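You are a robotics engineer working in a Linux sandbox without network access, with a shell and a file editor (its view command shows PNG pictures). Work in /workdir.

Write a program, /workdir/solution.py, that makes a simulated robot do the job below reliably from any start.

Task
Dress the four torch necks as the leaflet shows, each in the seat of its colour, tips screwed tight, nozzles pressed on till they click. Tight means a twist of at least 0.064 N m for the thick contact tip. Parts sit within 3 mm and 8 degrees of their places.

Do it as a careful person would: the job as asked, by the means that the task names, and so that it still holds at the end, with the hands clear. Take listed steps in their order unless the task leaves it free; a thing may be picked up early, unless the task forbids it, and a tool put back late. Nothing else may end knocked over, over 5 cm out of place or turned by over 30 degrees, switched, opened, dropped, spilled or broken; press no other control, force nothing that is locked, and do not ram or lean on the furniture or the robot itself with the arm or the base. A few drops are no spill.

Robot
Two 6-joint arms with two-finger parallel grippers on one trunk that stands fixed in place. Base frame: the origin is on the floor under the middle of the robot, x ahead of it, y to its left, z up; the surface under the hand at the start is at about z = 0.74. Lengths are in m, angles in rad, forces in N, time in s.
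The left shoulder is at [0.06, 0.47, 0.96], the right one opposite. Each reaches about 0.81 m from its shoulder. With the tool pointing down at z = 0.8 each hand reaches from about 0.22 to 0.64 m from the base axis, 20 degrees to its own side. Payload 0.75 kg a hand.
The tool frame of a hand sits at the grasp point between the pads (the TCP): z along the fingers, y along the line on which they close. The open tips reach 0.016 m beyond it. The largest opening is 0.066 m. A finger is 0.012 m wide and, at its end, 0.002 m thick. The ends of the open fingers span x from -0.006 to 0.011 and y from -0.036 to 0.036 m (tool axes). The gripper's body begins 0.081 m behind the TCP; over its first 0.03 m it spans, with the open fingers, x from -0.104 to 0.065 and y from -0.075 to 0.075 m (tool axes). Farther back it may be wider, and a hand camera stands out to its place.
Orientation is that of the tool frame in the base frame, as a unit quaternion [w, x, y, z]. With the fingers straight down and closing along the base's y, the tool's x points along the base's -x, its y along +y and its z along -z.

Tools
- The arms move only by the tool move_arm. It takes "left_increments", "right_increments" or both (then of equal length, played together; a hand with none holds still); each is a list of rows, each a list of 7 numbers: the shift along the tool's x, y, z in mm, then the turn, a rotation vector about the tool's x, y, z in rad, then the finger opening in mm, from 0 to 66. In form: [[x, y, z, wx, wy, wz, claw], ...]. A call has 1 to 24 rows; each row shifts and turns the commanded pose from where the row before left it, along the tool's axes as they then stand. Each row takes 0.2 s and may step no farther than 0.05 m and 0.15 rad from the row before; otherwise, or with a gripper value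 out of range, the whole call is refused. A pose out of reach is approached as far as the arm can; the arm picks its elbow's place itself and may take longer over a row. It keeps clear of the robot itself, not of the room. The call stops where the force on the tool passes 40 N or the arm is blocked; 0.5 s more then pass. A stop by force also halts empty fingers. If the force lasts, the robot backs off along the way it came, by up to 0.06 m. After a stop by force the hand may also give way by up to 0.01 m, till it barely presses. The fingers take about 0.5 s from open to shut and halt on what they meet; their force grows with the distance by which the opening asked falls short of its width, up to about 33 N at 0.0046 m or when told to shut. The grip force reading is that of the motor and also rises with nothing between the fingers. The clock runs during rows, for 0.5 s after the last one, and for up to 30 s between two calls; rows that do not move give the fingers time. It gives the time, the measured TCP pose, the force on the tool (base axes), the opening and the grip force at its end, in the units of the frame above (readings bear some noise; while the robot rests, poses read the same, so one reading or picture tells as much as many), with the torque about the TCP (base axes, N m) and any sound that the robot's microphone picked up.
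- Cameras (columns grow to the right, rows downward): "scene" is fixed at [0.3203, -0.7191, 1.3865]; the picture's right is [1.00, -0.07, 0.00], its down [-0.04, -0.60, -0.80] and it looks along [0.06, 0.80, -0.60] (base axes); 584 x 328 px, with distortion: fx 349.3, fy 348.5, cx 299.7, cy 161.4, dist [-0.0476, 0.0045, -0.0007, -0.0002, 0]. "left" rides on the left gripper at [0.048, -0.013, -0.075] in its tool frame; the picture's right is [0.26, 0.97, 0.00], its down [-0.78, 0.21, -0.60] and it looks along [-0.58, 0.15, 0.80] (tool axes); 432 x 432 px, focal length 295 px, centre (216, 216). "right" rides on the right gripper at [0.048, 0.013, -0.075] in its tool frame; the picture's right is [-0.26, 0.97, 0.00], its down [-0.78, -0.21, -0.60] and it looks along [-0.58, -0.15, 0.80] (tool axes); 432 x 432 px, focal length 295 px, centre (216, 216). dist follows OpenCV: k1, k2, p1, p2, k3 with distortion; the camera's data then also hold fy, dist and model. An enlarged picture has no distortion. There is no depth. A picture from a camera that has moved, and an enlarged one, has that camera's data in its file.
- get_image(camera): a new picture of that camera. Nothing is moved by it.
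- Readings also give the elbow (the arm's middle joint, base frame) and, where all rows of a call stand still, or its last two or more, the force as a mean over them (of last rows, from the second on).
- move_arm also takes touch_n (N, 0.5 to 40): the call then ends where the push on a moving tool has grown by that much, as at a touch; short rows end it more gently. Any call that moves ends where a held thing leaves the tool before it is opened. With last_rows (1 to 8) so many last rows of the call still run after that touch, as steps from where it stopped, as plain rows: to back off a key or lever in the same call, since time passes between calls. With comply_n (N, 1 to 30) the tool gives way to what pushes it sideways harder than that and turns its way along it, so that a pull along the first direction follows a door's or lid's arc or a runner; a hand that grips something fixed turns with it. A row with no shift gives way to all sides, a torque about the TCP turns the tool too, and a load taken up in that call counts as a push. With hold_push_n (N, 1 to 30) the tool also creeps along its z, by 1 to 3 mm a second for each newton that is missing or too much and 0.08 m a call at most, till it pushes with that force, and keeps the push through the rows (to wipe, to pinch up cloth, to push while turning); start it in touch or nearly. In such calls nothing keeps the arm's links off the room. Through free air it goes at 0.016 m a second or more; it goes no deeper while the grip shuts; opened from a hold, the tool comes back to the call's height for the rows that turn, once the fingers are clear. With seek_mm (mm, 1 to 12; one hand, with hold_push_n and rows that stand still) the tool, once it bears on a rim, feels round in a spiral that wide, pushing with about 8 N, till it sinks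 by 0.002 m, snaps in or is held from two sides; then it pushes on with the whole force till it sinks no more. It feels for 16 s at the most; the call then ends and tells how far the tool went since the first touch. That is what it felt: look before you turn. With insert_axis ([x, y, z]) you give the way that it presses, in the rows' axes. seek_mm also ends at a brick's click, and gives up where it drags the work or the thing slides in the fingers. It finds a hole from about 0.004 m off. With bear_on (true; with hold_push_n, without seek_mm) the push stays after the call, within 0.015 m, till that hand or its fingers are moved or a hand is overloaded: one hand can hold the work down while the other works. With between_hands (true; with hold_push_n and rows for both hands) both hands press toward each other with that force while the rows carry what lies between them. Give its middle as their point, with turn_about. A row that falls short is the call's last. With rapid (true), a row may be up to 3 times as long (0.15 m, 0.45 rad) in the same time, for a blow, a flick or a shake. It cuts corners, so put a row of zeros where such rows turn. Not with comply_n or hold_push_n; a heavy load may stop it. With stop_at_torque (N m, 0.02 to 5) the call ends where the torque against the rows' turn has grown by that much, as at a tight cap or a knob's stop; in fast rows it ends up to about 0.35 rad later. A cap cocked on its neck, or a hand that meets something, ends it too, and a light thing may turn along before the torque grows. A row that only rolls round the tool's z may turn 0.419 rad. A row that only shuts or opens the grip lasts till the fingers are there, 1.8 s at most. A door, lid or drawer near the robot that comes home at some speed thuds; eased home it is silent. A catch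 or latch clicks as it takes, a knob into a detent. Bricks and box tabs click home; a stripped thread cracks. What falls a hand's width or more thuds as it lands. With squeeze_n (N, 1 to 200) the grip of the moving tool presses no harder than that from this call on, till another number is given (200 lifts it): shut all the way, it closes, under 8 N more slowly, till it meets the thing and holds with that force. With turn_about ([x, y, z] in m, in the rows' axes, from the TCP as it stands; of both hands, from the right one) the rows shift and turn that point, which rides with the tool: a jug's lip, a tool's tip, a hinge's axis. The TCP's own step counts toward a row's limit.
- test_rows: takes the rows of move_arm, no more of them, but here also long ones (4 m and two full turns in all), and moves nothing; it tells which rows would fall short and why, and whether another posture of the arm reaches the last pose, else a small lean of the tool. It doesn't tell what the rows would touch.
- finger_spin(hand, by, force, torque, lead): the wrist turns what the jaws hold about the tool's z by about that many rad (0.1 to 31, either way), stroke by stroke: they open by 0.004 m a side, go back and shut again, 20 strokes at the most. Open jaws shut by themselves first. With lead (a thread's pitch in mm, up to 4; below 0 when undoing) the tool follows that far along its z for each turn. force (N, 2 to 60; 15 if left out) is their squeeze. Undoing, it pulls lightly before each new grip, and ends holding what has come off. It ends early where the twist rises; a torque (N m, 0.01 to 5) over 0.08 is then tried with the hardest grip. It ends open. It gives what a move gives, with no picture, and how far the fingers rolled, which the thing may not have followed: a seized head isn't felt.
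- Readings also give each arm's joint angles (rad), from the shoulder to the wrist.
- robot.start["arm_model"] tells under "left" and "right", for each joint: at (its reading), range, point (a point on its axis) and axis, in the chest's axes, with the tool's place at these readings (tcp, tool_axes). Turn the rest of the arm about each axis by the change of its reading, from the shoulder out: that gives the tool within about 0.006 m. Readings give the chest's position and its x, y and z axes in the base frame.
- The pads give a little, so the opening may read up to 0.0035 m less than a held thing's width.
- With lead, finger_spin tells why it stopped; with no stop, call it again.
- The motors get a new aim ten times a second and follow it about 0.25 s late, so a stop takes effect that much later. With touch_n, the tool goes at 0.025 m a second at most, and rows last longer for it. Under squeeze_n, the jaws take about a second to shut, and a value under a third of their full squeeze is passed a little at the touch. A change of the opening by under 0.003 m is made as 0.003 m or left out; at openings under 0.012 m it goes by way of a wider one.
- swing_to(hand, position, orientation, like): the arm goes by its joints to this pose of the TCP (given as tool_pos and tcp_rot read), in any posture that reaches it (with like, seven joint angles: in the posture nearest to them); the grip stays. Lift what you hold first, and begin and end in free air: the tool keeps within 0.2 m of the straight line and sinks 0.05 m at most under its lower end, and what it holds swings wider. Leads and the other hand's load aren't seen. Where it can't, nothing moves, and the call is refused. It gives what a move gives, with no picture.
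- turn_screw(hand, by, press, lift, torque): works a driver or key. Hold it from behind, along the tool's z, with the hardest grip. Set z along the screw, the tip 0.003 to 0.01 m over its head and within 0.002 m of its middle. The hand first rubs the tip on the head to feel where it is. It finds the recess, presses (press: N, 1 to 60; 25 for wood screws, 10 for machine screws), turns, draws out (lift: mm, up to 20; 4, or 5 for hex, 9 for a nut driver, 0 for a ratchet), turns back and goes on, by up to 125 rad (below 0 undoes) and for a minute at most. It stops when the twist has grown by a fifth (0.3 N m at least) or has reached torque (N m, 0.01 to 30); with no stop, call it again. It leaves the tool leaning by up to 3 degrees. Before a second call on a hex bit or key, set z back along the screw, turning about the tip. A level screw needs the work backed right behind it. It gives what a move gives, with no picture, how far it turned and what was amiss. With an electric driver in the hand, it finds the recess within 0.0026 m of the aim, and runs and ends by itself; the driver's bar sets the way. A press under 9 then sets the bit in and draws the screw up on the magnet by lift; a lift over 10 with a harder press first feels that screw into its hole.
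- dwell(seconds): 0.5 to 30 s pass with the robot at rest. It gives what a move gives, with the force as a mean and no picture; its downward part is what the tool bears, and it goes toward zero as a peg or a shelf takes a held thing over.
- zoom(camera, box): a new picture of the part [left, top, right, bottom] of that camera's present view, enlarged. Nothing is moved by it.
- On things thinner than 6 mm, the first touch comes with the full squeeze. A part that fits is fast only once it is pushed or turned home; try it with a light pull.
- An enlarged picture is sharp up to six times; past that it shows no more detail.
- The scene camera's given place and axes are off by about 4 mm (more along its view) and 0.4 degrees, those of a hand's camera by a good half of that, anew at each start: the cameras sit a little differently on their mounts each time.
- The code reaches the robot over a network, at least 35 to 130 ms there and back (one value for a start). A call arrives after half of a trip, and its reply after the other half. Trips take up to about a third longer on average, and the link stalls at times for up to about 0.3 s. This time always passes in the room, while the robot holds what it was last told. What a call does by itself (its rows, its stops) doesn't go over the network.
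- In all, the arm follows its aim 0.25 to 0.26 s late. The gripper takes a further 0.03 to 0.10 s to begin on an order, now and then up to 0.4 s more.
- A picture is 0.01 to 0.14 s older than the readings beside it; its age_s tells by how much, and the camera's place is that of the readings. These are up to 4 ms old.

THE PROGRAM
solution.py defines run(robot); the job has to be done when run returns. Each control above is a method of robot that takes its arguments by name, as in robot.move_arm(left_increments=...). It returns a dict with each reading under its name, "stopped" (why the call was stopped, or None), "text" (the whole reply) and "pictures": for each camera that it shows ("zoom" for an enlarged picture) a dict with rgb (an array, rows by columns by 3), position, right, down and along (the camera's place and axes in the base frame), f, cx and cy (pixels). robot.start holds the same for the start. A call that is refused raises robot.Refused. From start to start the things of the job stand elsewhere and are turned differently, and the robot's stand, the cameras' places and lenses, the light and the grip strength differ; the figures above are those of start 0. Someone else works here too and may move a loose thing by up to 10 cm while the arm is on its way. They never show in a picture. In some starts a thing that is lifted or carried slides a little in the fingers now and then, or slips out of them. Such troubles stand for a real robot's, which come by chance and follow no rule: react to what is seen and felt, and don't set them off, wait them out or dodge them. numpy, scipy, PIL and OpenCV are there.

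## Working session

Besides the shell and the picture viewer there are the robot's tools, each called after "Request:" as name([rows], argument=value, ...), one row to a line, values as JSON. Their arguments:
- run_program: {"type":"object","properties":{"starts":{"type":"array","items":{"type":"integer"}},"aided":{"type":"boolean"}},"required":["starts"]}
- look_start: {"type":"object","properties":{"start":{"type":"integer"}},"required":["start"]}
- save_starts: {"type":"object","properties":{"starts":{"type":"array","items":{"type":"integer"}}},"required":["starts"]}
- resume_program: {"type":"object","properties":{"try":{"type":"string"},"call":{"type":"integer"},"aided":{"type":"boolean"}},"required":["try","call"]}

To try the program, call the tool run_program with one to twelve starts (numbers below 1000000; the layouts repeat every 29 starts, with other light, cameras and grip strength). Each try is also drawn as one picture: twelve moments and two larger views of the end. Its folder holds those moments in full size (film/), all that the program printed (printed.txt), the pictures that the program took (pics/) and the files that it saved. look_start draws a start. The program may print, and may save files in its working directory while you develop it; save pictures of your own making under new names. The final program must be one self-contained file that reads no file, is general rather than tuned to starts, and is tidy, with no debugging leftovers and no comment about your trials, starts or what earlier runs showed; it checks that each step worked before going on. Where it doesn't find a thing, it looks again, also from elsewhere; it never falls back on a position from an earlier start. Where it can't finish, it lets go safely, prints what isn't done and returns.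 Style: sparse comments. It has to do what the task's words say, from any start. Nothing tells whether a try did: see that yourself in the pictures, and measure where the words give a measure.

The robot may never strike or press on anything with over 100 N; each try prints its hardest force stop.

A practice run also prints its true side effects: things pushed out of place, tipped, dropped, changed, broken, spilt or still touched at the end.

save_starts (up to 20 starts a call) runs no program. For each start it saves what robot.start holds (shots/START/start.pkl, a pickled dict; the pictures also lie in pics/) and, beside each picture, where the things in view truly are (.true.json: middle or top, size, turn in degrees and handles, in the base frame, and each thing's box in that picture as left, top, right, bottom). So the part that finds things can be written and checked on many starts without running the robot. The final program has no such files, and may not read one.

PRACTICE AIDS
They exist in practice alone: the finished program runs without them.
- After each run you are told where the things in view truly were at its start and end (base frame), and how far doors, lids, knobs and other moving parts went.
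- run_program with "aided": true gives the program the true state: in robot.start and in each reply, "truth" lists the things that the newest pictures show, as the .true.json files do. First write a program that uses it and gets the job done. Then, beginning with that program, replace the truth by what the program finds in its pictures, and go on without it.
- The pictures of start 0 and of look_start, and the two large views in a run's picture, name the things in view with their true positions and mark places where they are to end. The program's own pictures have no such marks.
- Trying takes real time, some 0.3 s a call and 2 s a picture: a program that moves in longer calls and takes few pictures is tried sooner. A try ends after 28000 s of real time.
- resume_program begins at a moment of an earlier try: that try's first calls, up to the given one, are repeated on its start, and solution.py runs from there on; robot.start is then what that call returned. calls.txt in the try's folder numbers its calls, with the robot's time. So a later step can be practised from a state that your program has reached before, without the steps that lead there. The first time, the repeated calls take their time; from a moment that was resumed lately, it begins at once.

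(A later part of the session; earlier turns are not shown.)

```bash
cd /workdir && cat src/bench.py src/parts.py src/find.py
```

```text
def fixture_costs(view):
    """Model points of the yellow tip rest and of the labels, each with a map of the distance to its colour."""
    r, g, b = np.moveaxis(view.rgb, -1, 0)
    top = view.rgb.max(-1) + 10
    yellow = (np.minimum(r, g) - b) / top > 0.4
    label = ((b - r) / top > 0.25) | (((r - g) / top > 0.4) & ((g - b) / top < 0.12)) | ((g - np.maximum(r, b)) / top > 0.18)
    rest = [(-0.115 + x, y, TIP_REST[1, 2]) for x in (-0.01, 0.01) for y in np.linspace(-0.09, 0.09, 14)]
    labels = [c + (x, y, 0) for c in LABELS for x in (-0.003, 0.003) for y in (-0.014, 0, 0.014)]
    around = [c + (x, y, 0) for c in LABELS for x, y in ((0.018, 0.015), (0.018, -0.015), (0, 0.036))]
    out = []
    for X, mask in ((rest, yellow), (labels, label), (around, ~(label | yellow))):
        d = np.minimum(cv2.distanceTransform((~mask).astype(np.uint8), cv2.DIST_L2, 3), 12)
        d[view.blocked > 0] = 7
        out.append((np.array(X), d))
    return out


def mismatch(view, costs, R, p):
    """The mean colour distance, in pixels, for each of many moves of the fixtures."""
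    total = 0
    for X, d in costs:
        uv = view.project(np.einsum("kij,nj->kni", R, X) + p[:, None])
        total = total + np.where(view.free(uv, False), view.sample(d, uv), 7).sum(1)
    return total / sum(len(X) for X, _ in costs)


def search_fixtures(view):
    """The pose of the fixtures in the frame of the view, and the mismatch."""
    costs, best = fixture_costs(view), (None, np.inf)
    centre = view.on_plane(np.array([[view.w / 2, view.h / 2.5]]), TABLE)[0] * (1, 1, 0)
    grid = np.arange(-0.36, 0.361, 0.009)
    p = centre + np.stack(np.meshgrid(grid, grid, [0]), -1).reshape(-1, 3)
    for yaw in np.arange(-0.6, 0.61, 0.06):
        c = mismatch(view, costs, np.broadcast_to(rz(yaw), (len(p), 3, 3)), p)
        if c.min() < best[1]:
            best = pose(rz(yaw), p[c.argmin()]), c.min()
    return best


def turn_to_fixtures(view, span):
    """Turns the camera until the colours of the fixtures lie where the model has them."""
    costs, eye, w = fixture_costs(view), view.T[:3, 3], np.zeros(3)
    for span, n in ((span, 15), (span / 7, 7)):
        g = np.linspace(-span, span, n)
        W = w + np.stack(np.meshgrid(g, g, g), -1).reshape(-1, 3)
        R = Rotation.from_rotvec(W).as_matrix()
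        w = W[(mismatch(view, costs, R, eye - R @ eye) + 15 * (W ** 2).sum(1)).argmin()]
    view.T = pose(rot(-w) @ view.T[:3, :3], eye)


def fit_fixtures(view, hidden, reaches, spread):
    """Fits the camera's pose to the fixtures' edges; gives the information, or None where the fit is poor."""
    start, x = view.T, np.zeros(6)
    E = fixture_edges(start[:3, 3])
    E = E[~hidden(E[:, :3], start[:3, 3])]
    for reach in reaches:
        i, uv, n = view.find_edges(E, reach, nudged(start, x))
        if len(i) < 40:
            return None
        x, r, H = solve(lambda y: ((view.project(E[i, :3], nudged(start, y)) - uv) * n).sum(1),
                        x, spread, 0, max(0.5, reach / 3), 3)
    view.quality = (np.abs(r) < 0.7).sum(), np.mean(np.abs(r) < 0.7)
    if view.quality[0] < 60 or view.quality[1] < 0.55:
        return None
    view.T = nudged(start, x)
    return H


def fit_shape(shape, sights, place, spread, reaches, extra=None):
    """Fits place(x) to the part's edges. A sight is a view, its camera's pose and a test for hidden points.

    Reaches are in mm. Gives the pose, the share of edge points found where expected, and their number.
    """
    x, share, count = np.zeros(len(spread)), 0, 0
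    for reach in reaches:
        found, T, count = [], place(x), 0
        for view, camera, hidden in sights:
            eye = camera[:3, 3]
            pixel = np.linalg.norm(apply(T, shape.length / 2 * EZ) - eye) / view.f[0]
            E = shape.edges(apply(inv(T), eye), max(0.001, 1.5 * pixel))
            if extra:
                E = np.vstack([E, extra(apply(inv(T), eye))])
            W = moved(T, E)
            seen = view.free(view.project(W[:, :3], camera), hidden is None)
            if hidden:
                seen &= ~hidden(W[:, :3], eye)
            i, uv, n = view.find_edges(W[seen], max(1.5, 1e-3 * reach / pixel), camera, False)
            found.append((view, camera, E[seen][i, :3], uv, n, max(0.6 * pixel, 2e-4, 3e-4 * reach) / pixel))
            count += seen.sum()
        if sum(len(f[2]) for f in found) < 8:
            return T, 0, count

        def residuals(y):
            P = place(y)
            return np.concatenate([((v.project(apply(P, X), c) - uv) * n).sum(1) / s for v, c, X, uv, n, s in found])
        x, r, _ = solve(residuals, x, spread, 0, 1, 3)
        share = (np.abs(r) < 1.3).sum() / count
    return place(x), share, count


def fit_on_table(shape, T, sights, reaches=(4, 2, 1, 0.5)):
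    """Fits a part's place and turn, with its height and lean kept; a lying one is tried from several starts."""
    middle, upright = apply(T, shape.length / 2 * EZ), abs(T[2, 2]) > 0.8
    pivot = apply(T, 0.056 * EZ) if shape is NOZZLE else middle

    def fit(along, yaw):
        def place(x):
            return pose(rz(yaw + x[2]), pivot + (x[0], x[1], 0) + along * T[:3, 2]) @ shifted(T, -pivot)
        return fit_shape(shape, sights, place, [0.006, 0.006, 1e-6 if upright else 0.3], reaches)
    starts = [(0, 0)] if upright else [(0, 0), (-0.006, 0), (0.006, 0), (0, -0.2), (0, 0.2), (0, -0.4), (0, 0.4)]
    return max((fit(*start) for start in starts), key=lambda f: f[1])


def foot_edges(eye):
    """The outline of a neck's foot, a box with rounded edges."""
    E = box_outline((-0.0059, -0.0079, 0.001), (0.0059, 0.0079, 0.019), eye, WARM, (18, 22, 20))
    E = E[E[:, 2] < 0.0185]
    out = np.cross(E[:, 3:6], E[:, :3] - eye)
    E[:, 6:9] = out / np.linalg.norm(out, axis=1)[:, None] * np.sign((out * E[:, 6:9]).sum(1))[:, None]
    E[:, :3] += 0.001 * E[:, 6:9]
    return E[~behind_post(E[:, :3], eye, (0, 0), 0.0146, 0.0196, 0.027)]


def fit_in_hand(shape, T, views, reaches, spread=0.004, extra=None):
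    """Fits a held part's pose in the tool frame; the pads keep it near their middle plane."""
    sights = [(v, v.arm.mount, lambda X, eye, v=v: behind_fingers(X, eye, v.opening)) for v in views]
    pivot = apply(T, np.clip(apply(inv(T), 0.008 * EZ)[2], 0, shape.length) * EZ)
    across = unit(np.cross(T[:3, 2], EY))

    def place(x):
        R = rot(x[3] * EY) @ rot(x[4] * across) @ rot(x[5] * T[:3, 2])
        return pose(p=pivot + x[:3]) @ pose(R) @ shifted(T, -pivot)
    return fit_shape(shape, sights, place, [spread, 0.001, spread, 25 * spread, 0.04, 0.2 if extra else 1e-6], reaches, extra)


class Stack:
    """The upper end of a neck with what is on it, to be fitted as one."""

    length = 0.24

    def __init__(self, parts):
        self.parts = [(t.shape, pose(p=LEVELS[t.shape][2] * EZ)) for t in parts]

    def edges(self, eye, pitch):
        E = []
        for shape, T in self.parts:
            own = moved(T, shape.edges(eye - T[:3, 3], pitch))
            hidden = [other.covers(P, own[:, :3], eye) for other, P in self.parts if other is not shape]
            E.append(own[~np.any(hidden + [own[:, 2] < 0.078], 0)])
        return np.vstack(E)


class Socket:
    """The mouth of an empty seat and its label, in the frame of a neck that stands in it."""

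    length = 2 * FOOT

    @staticmethod
    def edges(eye, pitch):
        mouth, label = FOOT * EZ, LABELS[0] - SEATS[0] + FOOT * EZ
        return np.vstack([rect_edge(mouth, 0.0075, 0.0097, DARK, 14, 16), rect_edge(label, 0.0076, 0.0201, DARK, 6, 16),
                          rect_edge(label, 0.0057, 0.0182, BRIGHT, 6, 16)])


def fit_shifted(shape, T, sights, spread, reaches=(3, 1.5, 0.8, 0.5)):
    return fit_shape(shape, sights, lambda x: shifted(T, x), spread, reaches)


def find_foot(T, view):
    """Turns a held neck about its length until its foot matches the picture."""
    def match(P):
        E = moved(P, foot_edges(apply(inv(P), view.arm.mount[:3, 3])))
        i, uv, n = view.find_edges(E, 5, view.arm.mount, False)
        return np.exp(-((view.project(E[i, :3], view.arm.mount) - uv) * n).sum(1) ** 2 / 18).sum() / len(E)
    return max(T @ pose(rz(np.arange(0, np.pi, 0.07))), key=match)


def sight(world, view, skip=()):
    """A view with its camera's pose and a test for the points of the world that it cannot show."""
    tool, held = view.T @ inv(view.arm.mount), view.arm.held

    def hidden(X, eye):
        out = world.hidden(X, eye, skip) | behind_fingers(apply(inv(tool), X), apply(inv(tool), eye), view.opening)
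        return out | held.shape.covers(tool @ held.T, X, eye) if held else out
    return view, view.T, hidden


def find_leaflet(views):
    """Triangulates the print on the leaflet and lays a plane through it."""
    sift, marks, points = cv2.SIFT_create(500), [], []
    for v in views:
        far = v.on_plane(np.stack(np.meshgrid(np.arange(v.w), np.arange(v.h)), -1), TABLE)[..., 0] > 0.12
        keys, looks = sift.detectAndCompute(np.clip(v.rgb.mean(2), 0, 255).astype(np.uint8), np.uint8(far & (v.blocked == 0)))
        if len(keys) > 20:
            marks.append((v.T[:3, 3], unit(v.rays(np.array([k.pt for k in keys]) + 0.5)), looks))
    for k, (eye, rays, looks) in enumerate(marks):
        for other_eye, other_rays, other_looks in marks[:k]:
            pairs = [(a.queryIdx, a.trainIdx) for a, b in cv2.BFMatcher().knnMatch(looks, other_looks, 2) if a.distance < 0.75 * b.distance]
            if pairs:
                a, b, gap = rays[np.array(pairs)[:, 0]], other_rays[np.array(pairs)[:, 1]], other_eye - eye
                n = np.cross(a, b)
                size = np.maximum(np.linalg.norm(n, axis=1), 1e-6)
                X = eye + a * ((np.cross(gap, b) * n).sum(1) / size ** 2)[:, None]
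                points += list(X[(size > 0.15) & (np.abs(n @ gap) < 0.002 * size) & (X[:, 2] > TABLE + 0.015) & (X[:, 0] > 0.1)])
    if len(points) < 60:
        return None
    P, best = np.array(points), []
    for a, b, c in np.random.default_rng(0).choice(P, (400, 3)):
        n = np.cross(b - a, c - a)
        if np.linalg.norm(n) > 1e-4 and abs(unit(n)[0]) > 0.6:
            best = max(best, P[np.abs((P - a) @ unit(n)) < 0.003], key=len)
    if len(best) < 50:
        return None
    middle = best.mean(0)
    n = np.linalg.svd(best - middle, full_matrices=False)[2][2]
    n *= -np.sign(n[0])
    R, slope = rz(np.arctan2(-n[1], -n[0])), np.arccos(n[2])
    T = pose(R, middle - (middle[2] - TABLE) * (EZ + R[:, 0] / np.tan(slope)))
    y = np.sort(apply(inv(T), best)[:, 1])
    return Leaflet(T, min(y[2], y[-3] - LEAFLET_WIDTH), max(y[-3], y[2] + LEAFLET_WIDTH), slope)


def warmth(rgb):
    """How much each pixel looks like copper or like the orange of the rings."""
    r, g, b = np.moveaxis(rgb, -1, 0)
    hue = (g - b) / np.maximum(r - b, 1)
    return np.clip(((r - b) / (r + 12) - 0.16) / 0.16, 0, 1) * np.clip((0.68 - hue) / 0.08, 0, 1) * np.clip((hue - 0.06) / 0.06, 0, 1)


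class Overview:
    """Maps of a patch of the table, merged from several views: warmth, lightness and detail at a given height."""

    CELL = 0.0015

    def __init__(self, world, views, area, floor=TABLE):
        self.floor, self.sources = floor, []
        self.xy = np.stack(np.meshgrid(*(np.arange(a, b, self.CELL) for a, b in area.T), indexing="ij"), -1)
        solids = [world.leaflet.corners] + [corners(*b) for b in world.boxes[:4] if b[1, 2] > floor + 0.002]
        solids += [apply(t.T, t.shape.shell) for t in world.things if t.station is not None]
        for v in views:
            free = 1 - v.covered(solids)
            grey = np.log(v.rgb.mean(2) + 12)
            light = grey - np.log(cv2.medianBlur(np.clip(v.rgb.mean(2), 0, 255).astype(np.uint8), 51) + np.float32(12))
            smooth = cv2.GaussianBlur(grey, (0, 0), 0.8)
            detail = cv2.dilate(smooth, np.ones((5, 5))) - cv2.erode(smooth, np.ones((5, 5)))
            layers = [warmth(v.rgb), np.clip(2.5 * light, -1, 1), np.clip(6 * detail - 0.4, 0, 1), np.ones_like(grey)]
            self.sources.append((v, (np.dstack(layers) * free[..., None]).astype(np.float32)))

    def at(self, height):
        X = np.dstack([self.xy, np.full(self.xy.shape[:2], self.floor + height)])
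        total = np.zeros(X.shape[:2] + (4,), np.float32)
        for v, layers in self.sources:
            d = v.T[:3, 3] - X
            weight = (d[..., 2] ** 2 / (d ** 2).sum(-1)) ** 2 * (v.depth(X) > 0.05)
            total += v.sample(layers, v.project(X), cv2.BORDER_CONSTANT) * weight[..., None].astype(np.float32)
        return total[..., :3] / (total[..., 3:] + 0.02), np.minimum(total[..., 3] * 10, 1)


def band(u, v, u0, u1, r0, r1):
    return (u > u0) & (u < u1) & (np.abs(v) < r0 + (r1 - r0) * (u - u0) / (u1 - u0))


def patterns(shape, upright, yaw):
    """Height and terms (map, weight, region) that tell a part in the maps; regions are given in mm."""
    x, y = np.meshgrid(*[1e3 * Overview.CELL * np.arange(-n, n + 1) for n in [int((shape.length / 2 + 0.02) / Overview.CELL)] * 2],
                       indexing="ij")
    r, u, v = np.hypot(x, y), x * np.cos(yaw) + y * np.sin(yaw), y * np.cos(yaw) - x * np.sin(yaw)
    if shape is RING:
        return 0.009, [(0, 1, (r > 11) & (r < 15)), (0, -0.6, r < 7), (0, -0.6, (r > 19) & (r < 23))]
    if shape is DIFFUSER and upright:
        return 0.019, [(1, 0.9, (r > 7.5) & (r < 10)), (1, -0.5, r < 6.3), (1, -0.4, (r > 11.3) & (r < 13.5)), (0, -1, r < 11)]
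    if shape is NOZZLE and upright:
        return 0.06, [(0, 1, (r > 8) & (r < 11)), (0, -1, (r > 17) & (r < 21))]
    if shape is TIP:
        return 0.006, [(0, 1, band(u, v, -16, 16, 4.5, 4.5)), (0, -1.5, band(u, v, -23, 23, 12, 12) & ~band(u, v, -19, 19, 8, 8))]
    if shape is NOZZLE:
        cone = band(u, v, 13, 32, 12, 9)
        return 0.013, [(0, 0.7, cone), (0, -0.7, band(u, v, -5, 40, 20, 17) & ~band(u, v, 9, 36, 16, 13)),
                       (2, 0.4, band(u, v, -32, 8, 12, 12))]
    half, radius = 500 * shape.length, 1e3 * shape.radius
    return shape.radius, [(2, 0.9, band(u, v, -half, half, radius, radius)), (0, -1, band(u, v, -half, half, radius, radius)),
                          (2, -0.9, band(u, v, -half - 12, half + 12, radius + 12, radius + 12)
                           & ~band(u, v, -half - 6, half + 6, radius + 6, radius + 6))]


def resting(shape, upright, xy, yaw, floor=TABLE):
    """The pose of a part with its middle over xy; a lying one points its top toward yaw."""
    if upright:
        return pose(p=(*xy, floor))
    R = rz(yaw) @ ry(np.pi / 2)
    return pose(R, np.array((*xy, floor + shape.radius)) - R[:, 2] * shape.length / 2)


def candidates(overview, shape, upright):
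    """The likeliest poses of a kind of part, each with its score."""
    yaws = [0] if upright else np.arange(0, 6.28 if shape is NOZZLE else 3.14, np.pi / 12)
    maps, scores = overview.at(patterns(shape, upright, 0)[0])[0], []
    for yaw in yaws:
        terms = patterns(shape, upright, yaw)[1]
        scores.append(sum(cv2.filter2D(maps[..., k].copy(), -1, sum(w * m / m.sum() for i, w, m in terms if i == k).astype(np.float32),
                                       borderType=cv2.BORDER_CONSTANT) for k in {t[0] for t in terms}))
    best, turn_of = np.max(scores, 0), np.argmax(scores, 0)
    peaks = np.argwhere((best >= cv2.dilate(best, np.ones((13, 13)))) & (best > 0.3))
    return sorted(((best[i, j], resting(shape, upright, overview.xy[i, j], yaws[turn_of[i, j]], overview.floor)) for i, j in peaks),
                  key=lambda c: -c[0])[:12]


# Kinds of part, whether they stand, and the score that they need; as they are laid out and as they may fall.
USUAL = ((RING, True, 0.5), (DIFFUSER, True, 0.65), (TIP, False, 0.6), (NOZZLE, False, 0.65))
FALLEN = ((NECK, False, 0.5), (NOZZLE, True, 0.7), (DIFFUSER, False, 0.45), (TIP, False, 0.45), (NOZZLE, False, 0.5),
          (RING, True, 0.38), (DIFFUSER, True, 0.5))


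def clearness(world, view, thing):
    X, eye = apply(thing.T, thing.shape.shell[::5]), view.T[:3, 3]
    seen = view.free(view.project(X)) & (view.depth(X) > 0.05) & ~world.hidden(X, eye)
    return seen.mean() ** 2 / np.linalg.norm(thing.middle - eye)


def find_parts(world, views, ghosts):
    """Adds the loose parts that the views show, up to four of a kind; ghosts are things that proved not to be there."""
    rail = RAIL[:, :2] + [[-0.03], [0.03]]
    for area, floor, kinds in ((WORK_AREA, TABLE, USUAL), (rail, RAIL_TOP, USUAL), (WORK_AREA, TABLE, FALLEN), (rail, RAIL_TOP, FALLEN)):
        kinds = [k for k in kinds if world.missing(k[0])]
        overview = Overview(world, views, area, floor) if kinds else None
        for shape, upright, needed in kinds:
            for score, T in candidates(overview, shape, upright):
                thing = Thing(shape, T)
                taken = world.gaps(apply(T, np.outer((0.25, 0.5, 0.75), shape.length * EZ))).min() < 0.4 * min(shape.radius, shape.length / 2)
                doubts = sum(g.shape is shape and np.linalg.norm(g.middle - thing.middle) < 0.012 for g in ghosts)
                afloat = floor > TABLE and box_distance(thing.middle * (1, 1, 0) + 0.76 * EZ, *RAIL) > 0
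                if score > needed and world.missing(shape) and not taken and not afloat and doubts < 2:
                    best = sorted(views, key=lambda v: -clearness(world, v, thing))[:3]
                    fitted, share, _ = fit_on_table(shape, T, [sight(world, v) for v in best], (4, 2, 1.5))
                    thing.T = fitted if share > 0.4 else T
                    world.things.append(thing)


def colour_of(world, views, points):
    """The hue shares of the points that points(eye) gives, over all views that show them."""
    seen = [np.zeros((0, 3))]
    for v in views:
        X = points(v.T[:3, 3])
        X = X[v.free(v.project(X)) & (v.depth(X) > 0.05) & ~world.hidden(X, v.T[:3, 3])]
        if len(X):
            seen.append(v.sample(v.rgb, v.project(X)))
    seen = np.vstack(seen)
    if len(seen) < 6:
        raise Setback("a colour cannot be seen")
    return np.median(seen / seen.sum(1, keepdims=True), 0)


def read_colours(world, views):
    """Names the seats by their labels and gives each neck the name of the label that is most like it."""
    names = {"white": (1, 1, 1), "red": (4, 1, 1), "green": (1, 2.5, 1.3), "blue": (1, 1.8, 4)}
    necks = [t for t in world.things if t.shape is NECK]
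    labels = [colour_of(world, views, lambda eye: c + np.outer((-0.01, 0, 0.01), EY)) for c in LABELS]
    sleeves = [colour_of(world, views, lambda eye: apply(t.T, np.outer((0.036, 0.044, 0.052, 0.06), EZ))
                         + 0.0135 * unit((eye - t.middle) * (1, 1, 0))) for t in necks]

    def pairs(a, b):
        return zip(*linear_sum_assignment(np.linalg.norm(np.array(a)[:, None] - np.array(b), axis=-1)))
    for i, j in pairs(labels, [np.divide(c, sum(c)) for c in names.values()]):
        world.seats[i].colour = list(names)[j]
    for i, j in pairs(sleeves, labels):
        necks[i].colour = world.seats[j].colour
```

```bash
cd /workdir && cat src/plan.py src/dev.py
```

```text
def room(world, arm, q, opening=None, held=None, skip=(), floor=TABLE):
    """How much more room than needed the arm, and what it holds, has at each joint vector."""
    T = arm.model(q)
    P, keep = gripper_shell(arm.hand, arm.claw / 1e3 if opening is None else opening)
    if held is not None:
        P, keep = np.vstack([P, apply(held.T, held.shape.shell)]), np.concatenate([keep, np.zeros(len(held.shape.shell))])
    elbow, wrist = (apply(arm.base(arm.errors), p) for p in chain(arm.hand, q)[:2])
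    forearm = np.linspace(elbow, wrist, 7, axis=-2)
    return np.minimum((world.gaps(apply(T, P), skip, floor) - keep).min(-1), world.gaps(forearm, skip, within=0.08).min(-1) - 0.05)


def clear_of_trunk(hand, q):
    wrist, T = chain(hand, q)[1::2]
    P = np.concatenate([wrist[..., None, :], apply(T, [(-0.1, 0, -0.11), (0.06, 0, -0.08), (0, 0, 0)])], -2)
    return (P[..., 0] > 0.17).all(-1)


def route(world, arm, goal, margin=0.012):
    """Joint vectors that lead the arm clear of everything to goal, or None. On the way it keeps above all loose parts."""
    ends, up = np.array([arm.q, goal]), np.array([0, -1.0, 0, 0, 0, 0])
    lifts, checked = (0, 0.1, 0.2, 0.35, 0.5), {}

    def room_at(q):
        return room(world, arm, q, held=arm.held, floor=TABLE + 0.025)
    tight = room_at(ends) - 0.001

    def clear(a, b):
        key = a.tobytes() + b.tobytes()
        if key not in checked:
            path = between(arm.hand, a, b, 0.012, 0.09)
            away = [np.abs(offset(fk(arm.hand, q), fk(arm.hand, path)) * (1, 1, 1, 0.1, 0.1, 0.1)).sum(1) for q in ends]
            need = np.minimum(margin, np.min(tight[:, None] + 0.15 * np.array(away), 0))
            checked[key] = all((room_at(path[k::4]) >= need[k::4]).all() for k in range(min(4, len(path))))
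        return checked[key]

    for a, b in sorted(zip(*combinations(lifts, lifts)), key=sum):
        p, q = ends[0] + a * up, goal + b * up
        # The wrist passes its straight posture with all other joints at rest.
        crossing = [np.where(np.arange(6) == 4, 0.3 * np.sign(end[4]), (p + q) / 2) for end in (p, q) if p[4] * q[4] < 0]
        stops = [ends[0]] + [p] * int(a > 0) + crossing + [q] * int(b > 0) + [goal]
        if all(clear(*leg) for leg in zip(stops, stops[1:])):
            return stops[1:]
    return None


def widest(world, arm, poses, flip, openings, skip):
    """The widest of these openings that leaves the fingers room at all the poses."""
    q = arm.reach(np.array(poses), flip)
    return max(openings, key=lambda o: min(room(world, arm, q, o, None, skip, TABLE - 0.001).min(), 0.0015) + 1e-3 * o)


def viewpoints(arm, target, distances, slants):
    """Joint vectors from which the camera has the target ahead of the fingertips, and the slant of each view."""
    distance, slant, side, spin, flip = combinations(distances, slants, np.arange(0, 6.28, 0.4), np.arange(0, 6.28, 0.4), (1, -1))
    R = aim(side, slant, spin)
    q = arm.reach(pose(R @ rx(-0.25), target - distance[:, None] * R[..., 2]) @ inv(arm.mount), flip)
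    ok = ease(q) > 0.4
    ok[ok] = clear_of_trunk(arm.hand, q[ok])
    return q[ok], slant[ok]


def grasp(tilt, height, pad):
    """The tool's pose in a part's frame: leaned by tilt from straight down, with the point pad (x, z) on the part's axis."""
    R = aim(0, np.radians(tilt))
    return pose(R, height * EZ - R @ (pad[0], 0, pad[1]))


def upright_grasp(tilt, lowest):
    """A grasp of a short standing part, with the fingertips at a given height."""
    t = np.radians(tilt)
    return grasp(tilt, lowest + 0.004 * np.cos(t) + 0.006 * np.sin(t), (0.005, 0.012))


def lying_grasp(tilt, height, below):
    """A grasp of a lying part, with the fingertips a given way below its axis."""
    lean = np.radians(abs(90 - tilt))
    return grasp(tilt, height, (0.003, 0.016 - (below - 0.005 * np.sin(lean)) / np.cos(lean)))


AZIMUTHS = np.arange(72) * np.pi / 36
GRASPS = {NECK: [grasp(tilt, height, (0.004, 0.008)) for tilt, height in ((25, 0.065), (38, 0.055), (50, 0.045), (62, 0.042))],
          RING: [upright_grasp(tilt, 0.002) for tilt in (20, 30, 40, 50)],
          DIFFUSER: [upright_grasp(tilt, 0.006) for tilt in (20, 30, 40, 50)] + [lying_grasp(tilt, 0.0105, 0.007) for tilt in (60, 80)],
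          TIP: [lying_grasp(tilt, 0.019, 0.0045) for tilt in (55, 68, 80, 95, 110)],
          NOZZLE: [lying_grasp(tilt, 0.028, 0.011) for tilt in (55, 68, 80, 95, 110)]}
# Heights of a part's lower end above the neck's: where it is just clear, where it starts to fit closely, where it rests.
LEVELS = {NECK: (FOOT, FOOT, 0), RING: (0.134, 0.112, 0.085), DIFFUSER: (0.134, 0.134, 0.112), TIP: (0.134, 0.134, 0.1255),
          NOZZLE: (0.16, 0.131, 0.095)}


def stances(world, arm, T, opening, skip, lifts=(0.04,)):
    """The cost (inf: unfit) of tool poses from which the hand is also to draw back and to rise, and the wrist's flip for each."""
    shape, T = T.shape[:-2], T.reshape(-1, 4, 4)
    fingertips = apply(T, [p for side in (-1, 1) for p in finger_corners(opening, side, FINGER[:2])])
    costs = np.full((2, len(T)), np.inf)
    for cost, flip in zip(costs, (1, -1)):
        i = np.flatnonzero((ease(arm.reach(T, flip)) > 0.08) & (fingertips[..., 2].min(-1) > TABLE + 0.0005))
        qs = np.array([arm.reach(P, flip) for P in [T[i], backed(T[i], 0.04)] + [shifted(T[i], h * EZ) for h in lifts]])
        easy, space = ease(qs).min(0), np.full(len(i), 0.009)
        ok = (easy > 0.08) & clear_of_trunk(arm.hand, qs).all(0) & (np.ptp(qs, axis=0).max(-1) < 1)
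        for q in qs:
            for k in np.array_split(np.flatnonzero(ok), ok.sum() // 300 + 1) if ok.any() else ():
                space[k] = np.minimum(space[k], room(world, arm, q[k], opening, None, skip, TABLE - 0.008))
            ok &= space > 0
        cost[i[ok]] = 0.2 / easy[ok] + 0.003 / (space[ok] + 0.001) + np.abs(qs[0, ok]) @ (0, 0, 0, 0.05, 0, 0.02) - 0.5
    return costs.min(0).reshape(shape), (1 - 2 * costs.argmin(0)).reshape(shape)


def direct_grasps(shape, P):
    """Tool poses [grasp, turn] at a part that rests at P, by the grasps with which it can be put in its place."""
    turns = AZIMUTHS[::2] if abs(P[2, 2]) > 0.8 else np.array([0, -0.1, 0.1])
    return P @ pose(rz(turns)) @ np.array(GRASPS[shape])[:, None]


def taking_costs(world, arms, thing, P):
    """The cost [arm, grasp] of taking a part from the table, were it to rest at P."""
    T = direct_grasps(thing.shape, P)
    return np.array([stances(world, arm, T, 2 * thing.shape.radius + 0.007, [thing])[0].min(-1) for arm in arms])


def station_stances(world, arm, shape, station, grasps, azimuths=AZIMUTHS):
    """Stances [grasp, azimuth] at a part that is in its place on a station."""
    clear, _, rest = LEVELS[shape]
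    T = station.T @ pose(rz(azimuths), rest * EZ) @ np.array(grasps)[:, None]
    skip = [t for t in world.stack(station) if t.shape is shape]
    return stances(world, arm, T, 2 * shape.radius + 0.009, skip, ((clear - rest) / 2, clear - rest + 0.015))


def loose_holds(thing, lifting):
    """Other ways to take hold of a part on the table, to lift it or just to drag it: tool poses, opening, skew and cost."""
    shape, r = thing.shape, thing.shape.posts[:, 0].max()
    if thing.upright:
        yaw, spots, sways = 0, [shape.length], (0, -0.12, 0.12)
        ways = [(2 * r + 0.006, d, 0, 0.6 - 100 * d) for d in (0.004, 0.006)] if lifting else [(0, 0.005 if shape is RING else 0.002, 0, 0)]
    else:
        yaw, sways = np.arctan2(thing.T[1, 2], thing.T[0, 2]), (0, -0.15, 0.15, -0.3, 0.3)
        spots = {TIP: (0.013, 0.018, 0.023), NOZZLE: (0.012, 0.028, 0.04), NECK: (0.045, 0.065)}.get(shape, [shape.length / 2])
        if lifting:
            ways = [(2 * r / np.cos(s) + 0.01 * abs(np.tan(s)) + 0.006, max(0.0035, 0.45 * r), s, abs(s)) for s in (0, -0.35, 0.35, -0.7, 0.7)]
        else:
            ways = [(2 * r * np.sin(a), -r * np.cos(a), 0, 1 - a) for a in (0.55, 0.9)]
    for opening, depth, skew, cost in ways:
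        heading, lean, sway, spot = combinations(AZIMUTHS[::2] if thing.upright else (0, np.pi), np.arange(-10, 11) * 0.095, sways, spots)
        R = ry(np.pi - lean)
        edge = np.column_stack([0.0034 + np.clip(0.0075 * lean, -0.003, 0.003), 0 * lean, np.full(len(lean), 0.016)])
        p = np.outer(max(depth, 0) / 2 * np.tan(lean), EX) - depth * EZ - (R @ edge[..., None])[..., 0]
        T = pose(rz(yaw + skew + heading) @ rx(sway), apply(thing.T, np.outer(spot, EZ))) @ pose(R, p)
        yield T, opening, skew, cost + np.abs(sway) + 0.3 * np.abs(lean) + 20 * np.abs(spot - np.median(spots))


Hold = collections.namedtuple("Hold", "cost arm T flip opening skew")


def best_hold(world, arms, thing, lifting, noise=np.zeros):
    holds = []
    for T, opening, skew, extra in loose_holds(thing, lifting):
        for arm in arms:
            cost, flip = stances(world, arm, T, opening, [thing])
            k = (cost + extra + noise(len(T))).argmin()
            holds.append(Hold(cost[k] + extra[k], arm, T[k], flip[k], opening, skew))
    return min(holds, key=lambda h: h.cost + noise(1)[0])


def free_spots(world, shape, upright, arms):
    """Resting poses [spot, turn] with room around them, those within easy reach of the arms first."""
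    xy = np.column_stack(combinations(*(np.arange(a + 0.045, b - 0.045, 0.02) for a, b in WORK_AREA.T)))
    X = np.column_stack([xy, np.full(len(xy), TABLE + 0.006)])
    spare = world.gaps(X, floor=0, within=0.1) - (shape.radius if upright else shape.length / 2) - 0.022
    strain = sum(np.abs(np.linalg.norm(xy - arm.shoulder[:2], axis=1) - 0.42) for arm in arms) - 3 * np.minimum(spare, 0.02)
    order = [i for i in np.argsort(strain) if spare[i] > 0]
    return [np.array([resting(shape, upright, xy[i], yaw) for yaw in AZIMUTHS[::4]]) for i in order]


def longest_arc(world, arm, station, G):
    """The longest smooth run of azimuths, clockwise, through which the hand can turn a contact tip."""
    azimuths, best = -np.arange(-72, 73) * np.pi / 36, (0, None, None)
    T = station.T @ pose(rz(azimuths), (LEVELS[TIP][2] + 0.002) * EZ) @ G
    cost, flip = stances(world, arm, T, 0.026, [t for t in world.stack(station) if t.shape is TIP], (0.004,))
    q = arm.reach(T, flip)
    breaks = np.flatnonzero(~(np.abs(np.diff(q, axis=0)).max(1) < 0.3) | (cost[1:] > 0.9) | (cost[:-1] > 0.9))
    for run in np.split(np.arange(len(T)), breaks + 1):
        if len(run) > best[0]:
            best = len(run), azimuths[run], flip[run[0]]
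    return best


class NeckRoutes:
    """A neck's foot fits its seat only two ways round, and an arm reaches a station only from some sides, if at all.

    So a neck may have to be set down in a free pocket or seat and taken anew. Turns count in steps of 5 degrees.
    """

    def __init__(self, world, arms):
        self.stations, scene, costs = world.pockets + world.seats, copy.copy(world), []
        for other in self.stations + [None]:
            scene.things = world.loose() + ([Thing(NECK, other.T, other)] if other else [])
            costs.append([[station_stances(scene, arm, NECK, s, GRASPS[NECK])[0] for s in self.stations] for arm in arms])
        self.beside = np.array(costs)

    def costs(self, goal, taken):
        """The cost of a stance [arm, station, grasp, azimuth], and those left for a neck that is held [arm, grasp, turn
        in the hand] or that stands [station, turn]."""
        taken, goal = [self.stations.index(s) for s in taken], self.stations.index(goal)
        stance = 1 + self.beside[taken + [-1]].max(0)
        stance[:, taken] = np.inf
        azimuth, turn_ = np.ogrid[:72, :36]
        standing = np.full((8, 36), np.inf)
        for _ in range(5):
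            standing[4:, 1:], standing[goal, 0] = np.inf, 0
            held = (stance[..., None] + standing[:, None, (azimuth + turn_) % 36]).min((1, 3))
            standing = (stance[..., None] + held[:, None, :, (turn_ - azimuth) % 36]).min((0, 2, 3))
        standing[4:, 1:], standing[goal, 0] = np.inf, 0
        return stance, np.minimum(held, 99), standing

    def best_order(self, goals, seated):
        """The order in which to move the necks; goals maps where each stands to its seat."""
        @functools.cache
        def finish(done):
            options = []
            for start in goals.keys() - done:
                taken = seated + [goals[s] if s in done else s for s in goals if s is not start]
                stance, held, _ = self.costs(goals[start], taken)
                cost = min((stance[:, self.stations.index(start)].min(-1) + held.mean(-1)).min(), 99) + 99 * (goals[start] in taken)
                later, order = finish(done | {start})
                options.append((cost + later, [start] + order))
            return min(options, key=lambda o: o[0], default=(0, []))
        return finish(frozenset())


import pickle, time, copy
np.set_printoptions(precision=4, suppress=True, linewidth=170)
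LOG = []
_call = Link.call
def _logged(self, name, **k):
    r = _call(self, name, **k)
    LOG.append((name, k, {a: b for a, b in r.items() if a not in ('pictures',)}))
    return r
Link.call = _logged
VIEWS = []
_pic = Arm.picture
def _picture(self, *a, **k):
    v = _pic(self, *a, **k); v.call = len(LOG); v.hand = self.hand; return v
Arm.picture = _picture
def _vstate(self):
    d = {k: v for k, v in self.__dict__.items() if k not in ('rgb', 'blocked')}
    d['raw'] = np.clip(np.round(self.rgb / self.gain), 0, 255).astype(np.uint8); d['blk'] = np.packbits(self.blocked); return d
def _vset(self, d):
    self.__dict__.update(d); self.rgb = d['raw'].astype(np.float32) * d['gain']
    self.blocked = np.unpackbits(d['blk'])[:self.h * self.w].reshape(self.h, self.w)
View.__getstate__ = _vstate; View.__setstate__ = _vset
Link.__getstate__ = lambda s: {'now': {k: v for k, v in s.now.items() if k != 'pictures'}}
def plain(o):
    return o
def dump(name, obj):
    class P(pickle.Pickler):
        def reducer_override(self, o):
            if isinstance(o, type) and globals().get(o.__name__) is o and o.__module__ == __name__ :
                return eval, ('__import__("sys").modules["builtins"].DEVG[%r]' % o.__name__,)
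            if isinstance(o, Shape):
                return eval, ('__import__("sys").modules["builtins"].DEVG[%r]' % o.name.upper(),)
            return NotImplemented
    with open(name, 'wb') as f: P(f).dump(obj)
import builtins; builtins.DEVG = globals()
def undump(name):
    with open(name, 'rb') as f: return pickle.load(f)
def rep(a, T=None, tag=''):
    e = '' if T is None else 'err %s' % (offset(T, a.T) * [1e3, 1e3, 1e3, 57.3, 57.3, 57.3]).round(2)
    print(tag, a.hand[0], '#%d t %.1f' % (len(LOG), a.link.now['clock']), (a.T[:3, 3] * 1e3).round(1), e, 'F', a.reading('ft_force'), 'op', a.reading('opening'), a.reading('grip_force'))
def draw(v, E, s=1.0, col=(0, 255, 255), im=None, r=1.0):
    if im is None: im = cv2.resize(np.clip(v.rgb[..., ::-1], 0, 255).astype(np.uint8), None, fx=s, fy=s, interpolation=cv2.INTER_CUBIC)
    for p in v.project(E[:, :3]):
        if abs(p).max() < 2000: cv2.circle(im, (int((p[0] * s - .5) * 16), int((p[1] * s - .5) * 16)), int(16 * r), col, -1, cv2.LINE_AA, 4)
    return im

import sys, os, traceback
NOTES = None; JOB = None
def note(*a):
    global NOTES
    if JOB is None: return
    if NOTES is None: NOTES = open('notes.txt', 'a')
    print('#%d %.0f' % (len(LOG), JOB.arms[0].link.now['clock']), *a, file=NOTES); NOTES.flush()
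def mm(x, d=1): return (np.asarray(x) * 1e3).round(d)
def overlay(tag, shape, T, sights, extra=None):
    if JOB is None: return
    ims = []
    for v, cam, hid in sights[:2]:
        eye = cam[:3, 3]; E = shape.edges(apply(inv(T), eye), 0.002)
        if extra: E = np.vstack([E, extra(apply(inv(T), eye))])
        E = moved(T, E)
        if hid: E = E[~hid(E[:, :3], eye)]
        keep = v.T; v.T = cam; ims.append(draw(v, E, r=0.8)); v.T = keep
    cv2.imwrite('f%04d_%s.jpg' % (len(LOG), tag), np.hstack(ims), [1, 85])
def wrap_fn(name, after):
    f = globals()[name]
    def g(*a, **k):
        r = f(*a, **k); after(sys._getframe(1).f_code.co_name, r, *a, **k); return r
    globals()[name] = g
def _table(who, r, shape, T, sights, *a):
    if who != 'find_parts':
        note('  table', shape.name, '%.2f/%d' % r[1:], mm(offset(T, r[0])[[0, 1, 5]])); overlay('table%d' % (r[1] * 100), shape, r[0], sights)
def _hand(who, r, shape, T, views, reaches, spread=0, extra=None):
    W = views[0].arm.T @ r[0]
    note('  hand', shape.name, '%.2f/%d' % r[1:], mm(offset(T, r[0])), 'yaw %.1f' % np.degrees(np.arctan2(W[1, 0], W[0, 0])) if extra else '')
    overlay('hand', shape, r[0], [(v, v.arm.mount, lambda X, eye, v=v: behind_fingers(X, eye, v.opening)) for v in views], extra)
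BEST = [None]
def _shifted(who, r, shape, T, sights, *a):
    if who == '<genexpr>':
        if BEST[0] is None or BEST[0][0][1] < r[1]: BEST[0] = r, shape, sights
        return
    note('  ' + who, getattr(shape, 'name', 'target'), '%.2f/%d' % r[1:], mm(r[0][:3, 3] - T[:3, 3])); overlay(who, shape, r[0], sights)
wrap_fn('fit_on_table', _table); wrap_fn('fit_in_hand', _hand); wrap_fn('fit_shifted', _shifted)
def wrap_m(cls, name, before=None, after=None):
    f = getattr(cls, name)
    def g(self, *a, **k):
        if before: before(self, *a, **k)
        r = None
        try:
            r = f(self, *a, **k); return r
        finally:
            if after: after(self, r, *a, **k)
    g.__name__ = name; setattr(cls, name, g)
def deg(x): return np.degrees(x).round().astype(int)
def _hold(h): return '%s cost %.1f tilt %d az %d op %.0f skew %.1f q %s' % (h.arm.hand, h.cost, deg(np.arccos(-h.T[2, 2])), deg(np.arctan2(h.T[1, 2], h.T[0, 2])), h.opening * 1e3, h.skew, deg(h.arm.reach(h.T, h.flip)))
def _confirm(s, r, arm, t):
    if BEST[0]:
        r, shape, sights = BEST[0]; note('  confirm', t, '%.2f/%d' % r[1:], mm(r[0][:3, 3] - t.station.T[:3, 3] - LEVELS[shape][2] * EZ), 'home', t.home); overlay('confirm', shape, r[0], sights)
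    BEST[0] = None
def _state(s, *a):
    global JOB
    s.n = len(LOG); dump('state%04d.pkl' % len(LOG), s)
if 'Job' in globals():
    wrap_m(Worker, 'take', lambda s, t, h: note('TAKE', t, mm(t.middle, 0), _hold(h)), lambda s, r, t, h: note('  width', mm(h.arm.width)))
    wrap_m(Worker, 'drag', lambda s, t, h: note('DRAG', t, mm(t.middle, 0), _hold(h)), lambda s, r, t, h: note('  now', mm(t.middle, 0)))
    wrap_m(Worker, 'inspect', lambda s, t: note('INSPECT', t, mm(t.middle, 0)))
    wrap_m(Worker, 'set_down', lambda s, a, w: note('SETDOWN', a.held))
    wrap_m(Worker, 'let_go', lambda s, a, T, st=None: note('  letgo', mm(T[:3, 3], 0), 'err', mm((a.T @ a.held.T)[:3, 3] - T[:3, 3]), 'op', a.reading('opening'), 'clicks', a.clicks))
    wrap_m(Worker, 'put', lambda s, a, st, az, f: note('PUT', a.held, st, a.hand, 'az', deg(az), 'q', deg(a.reach(st.T @ pose(rz(az), LEVELS[a.held.shape][2] * EZ) @ inv(a.held.T), f))))
    wrap_m(Worker, 'press_again', lambda s, t: note('PRESS', t, t.station))
    wrap_m(Worker, 'screw', lambda s, t: note('SCREW', t.station))
    wrap_m(Worker, 'confirm', None, _confirm)
    wrap_m(Worker, 'travel', None, lambda s, r, a, g: np.abs(a.q - g).max() > 0.08 and note('  travel missed', deg(g), deg(a.q)))
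    wrap_m(Arm, 'sink', None, lambda a, r, p, m, d: note('  sink', mm(apply(a.T, p) - m), 'F', a.reading('ft_force'), 'op', a.reading('opening')))
    wrap_m(Arm, 'fit_mount', None, lambda a, r, v: note('mount', a.hand, len(v), r, mm(offset(a.given_mount, a.mount))))
    wrap_m(Job, 'take_sight', lambda s, v, sp: setattr(v, 'T0', v.T), lambda s, r, v, sp: note('  sight', r, '%d/%.2f' % getattr(v, 'quality', (0, 0)), mm([np.linalg.norm(x) for x in np.split(offset(v.T0, v.T), 2)])))
    wrap_m(Job, 'survey', lambda s, *a: a and dump('views.pkl', list(a[0])), lambda s, r, *a: note('SURVEY', [(t.shape.name[0], *mm(t.middle[:2], 0).astype(int).tolist()) for t in s.world.loose()], 'leaflet', mm(s.world.leaflet.T[:2, 3], 0)))
    wrap_m(Job, 'recover', lambda s: note('RECOVER'))
    for n in ('clear_corners', 'next_neck', 'next_part'): wrap_m(Job, n, _state)
    wrap_m(Job, '__init__', lambda s, r: None, lambda s, r, rb: globals().__setitem__('JOB', s))
    def _sb(self, *a):
        Exception.__init__(self, *a); note('!! SETBACK', *a, '<', *[f.name for f in traceback.extract_stack()[-9:-1] if f.name != 'g'][::-1][:5])
    Setback.__init__ = _sb
def resumed(robot, path):
    global JOB
    JOB = j = undump(path); link = j.arms[0].link; link.robot = robot; link.now = robot.start; LOG[:] = [None] * j.n
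    return j
```

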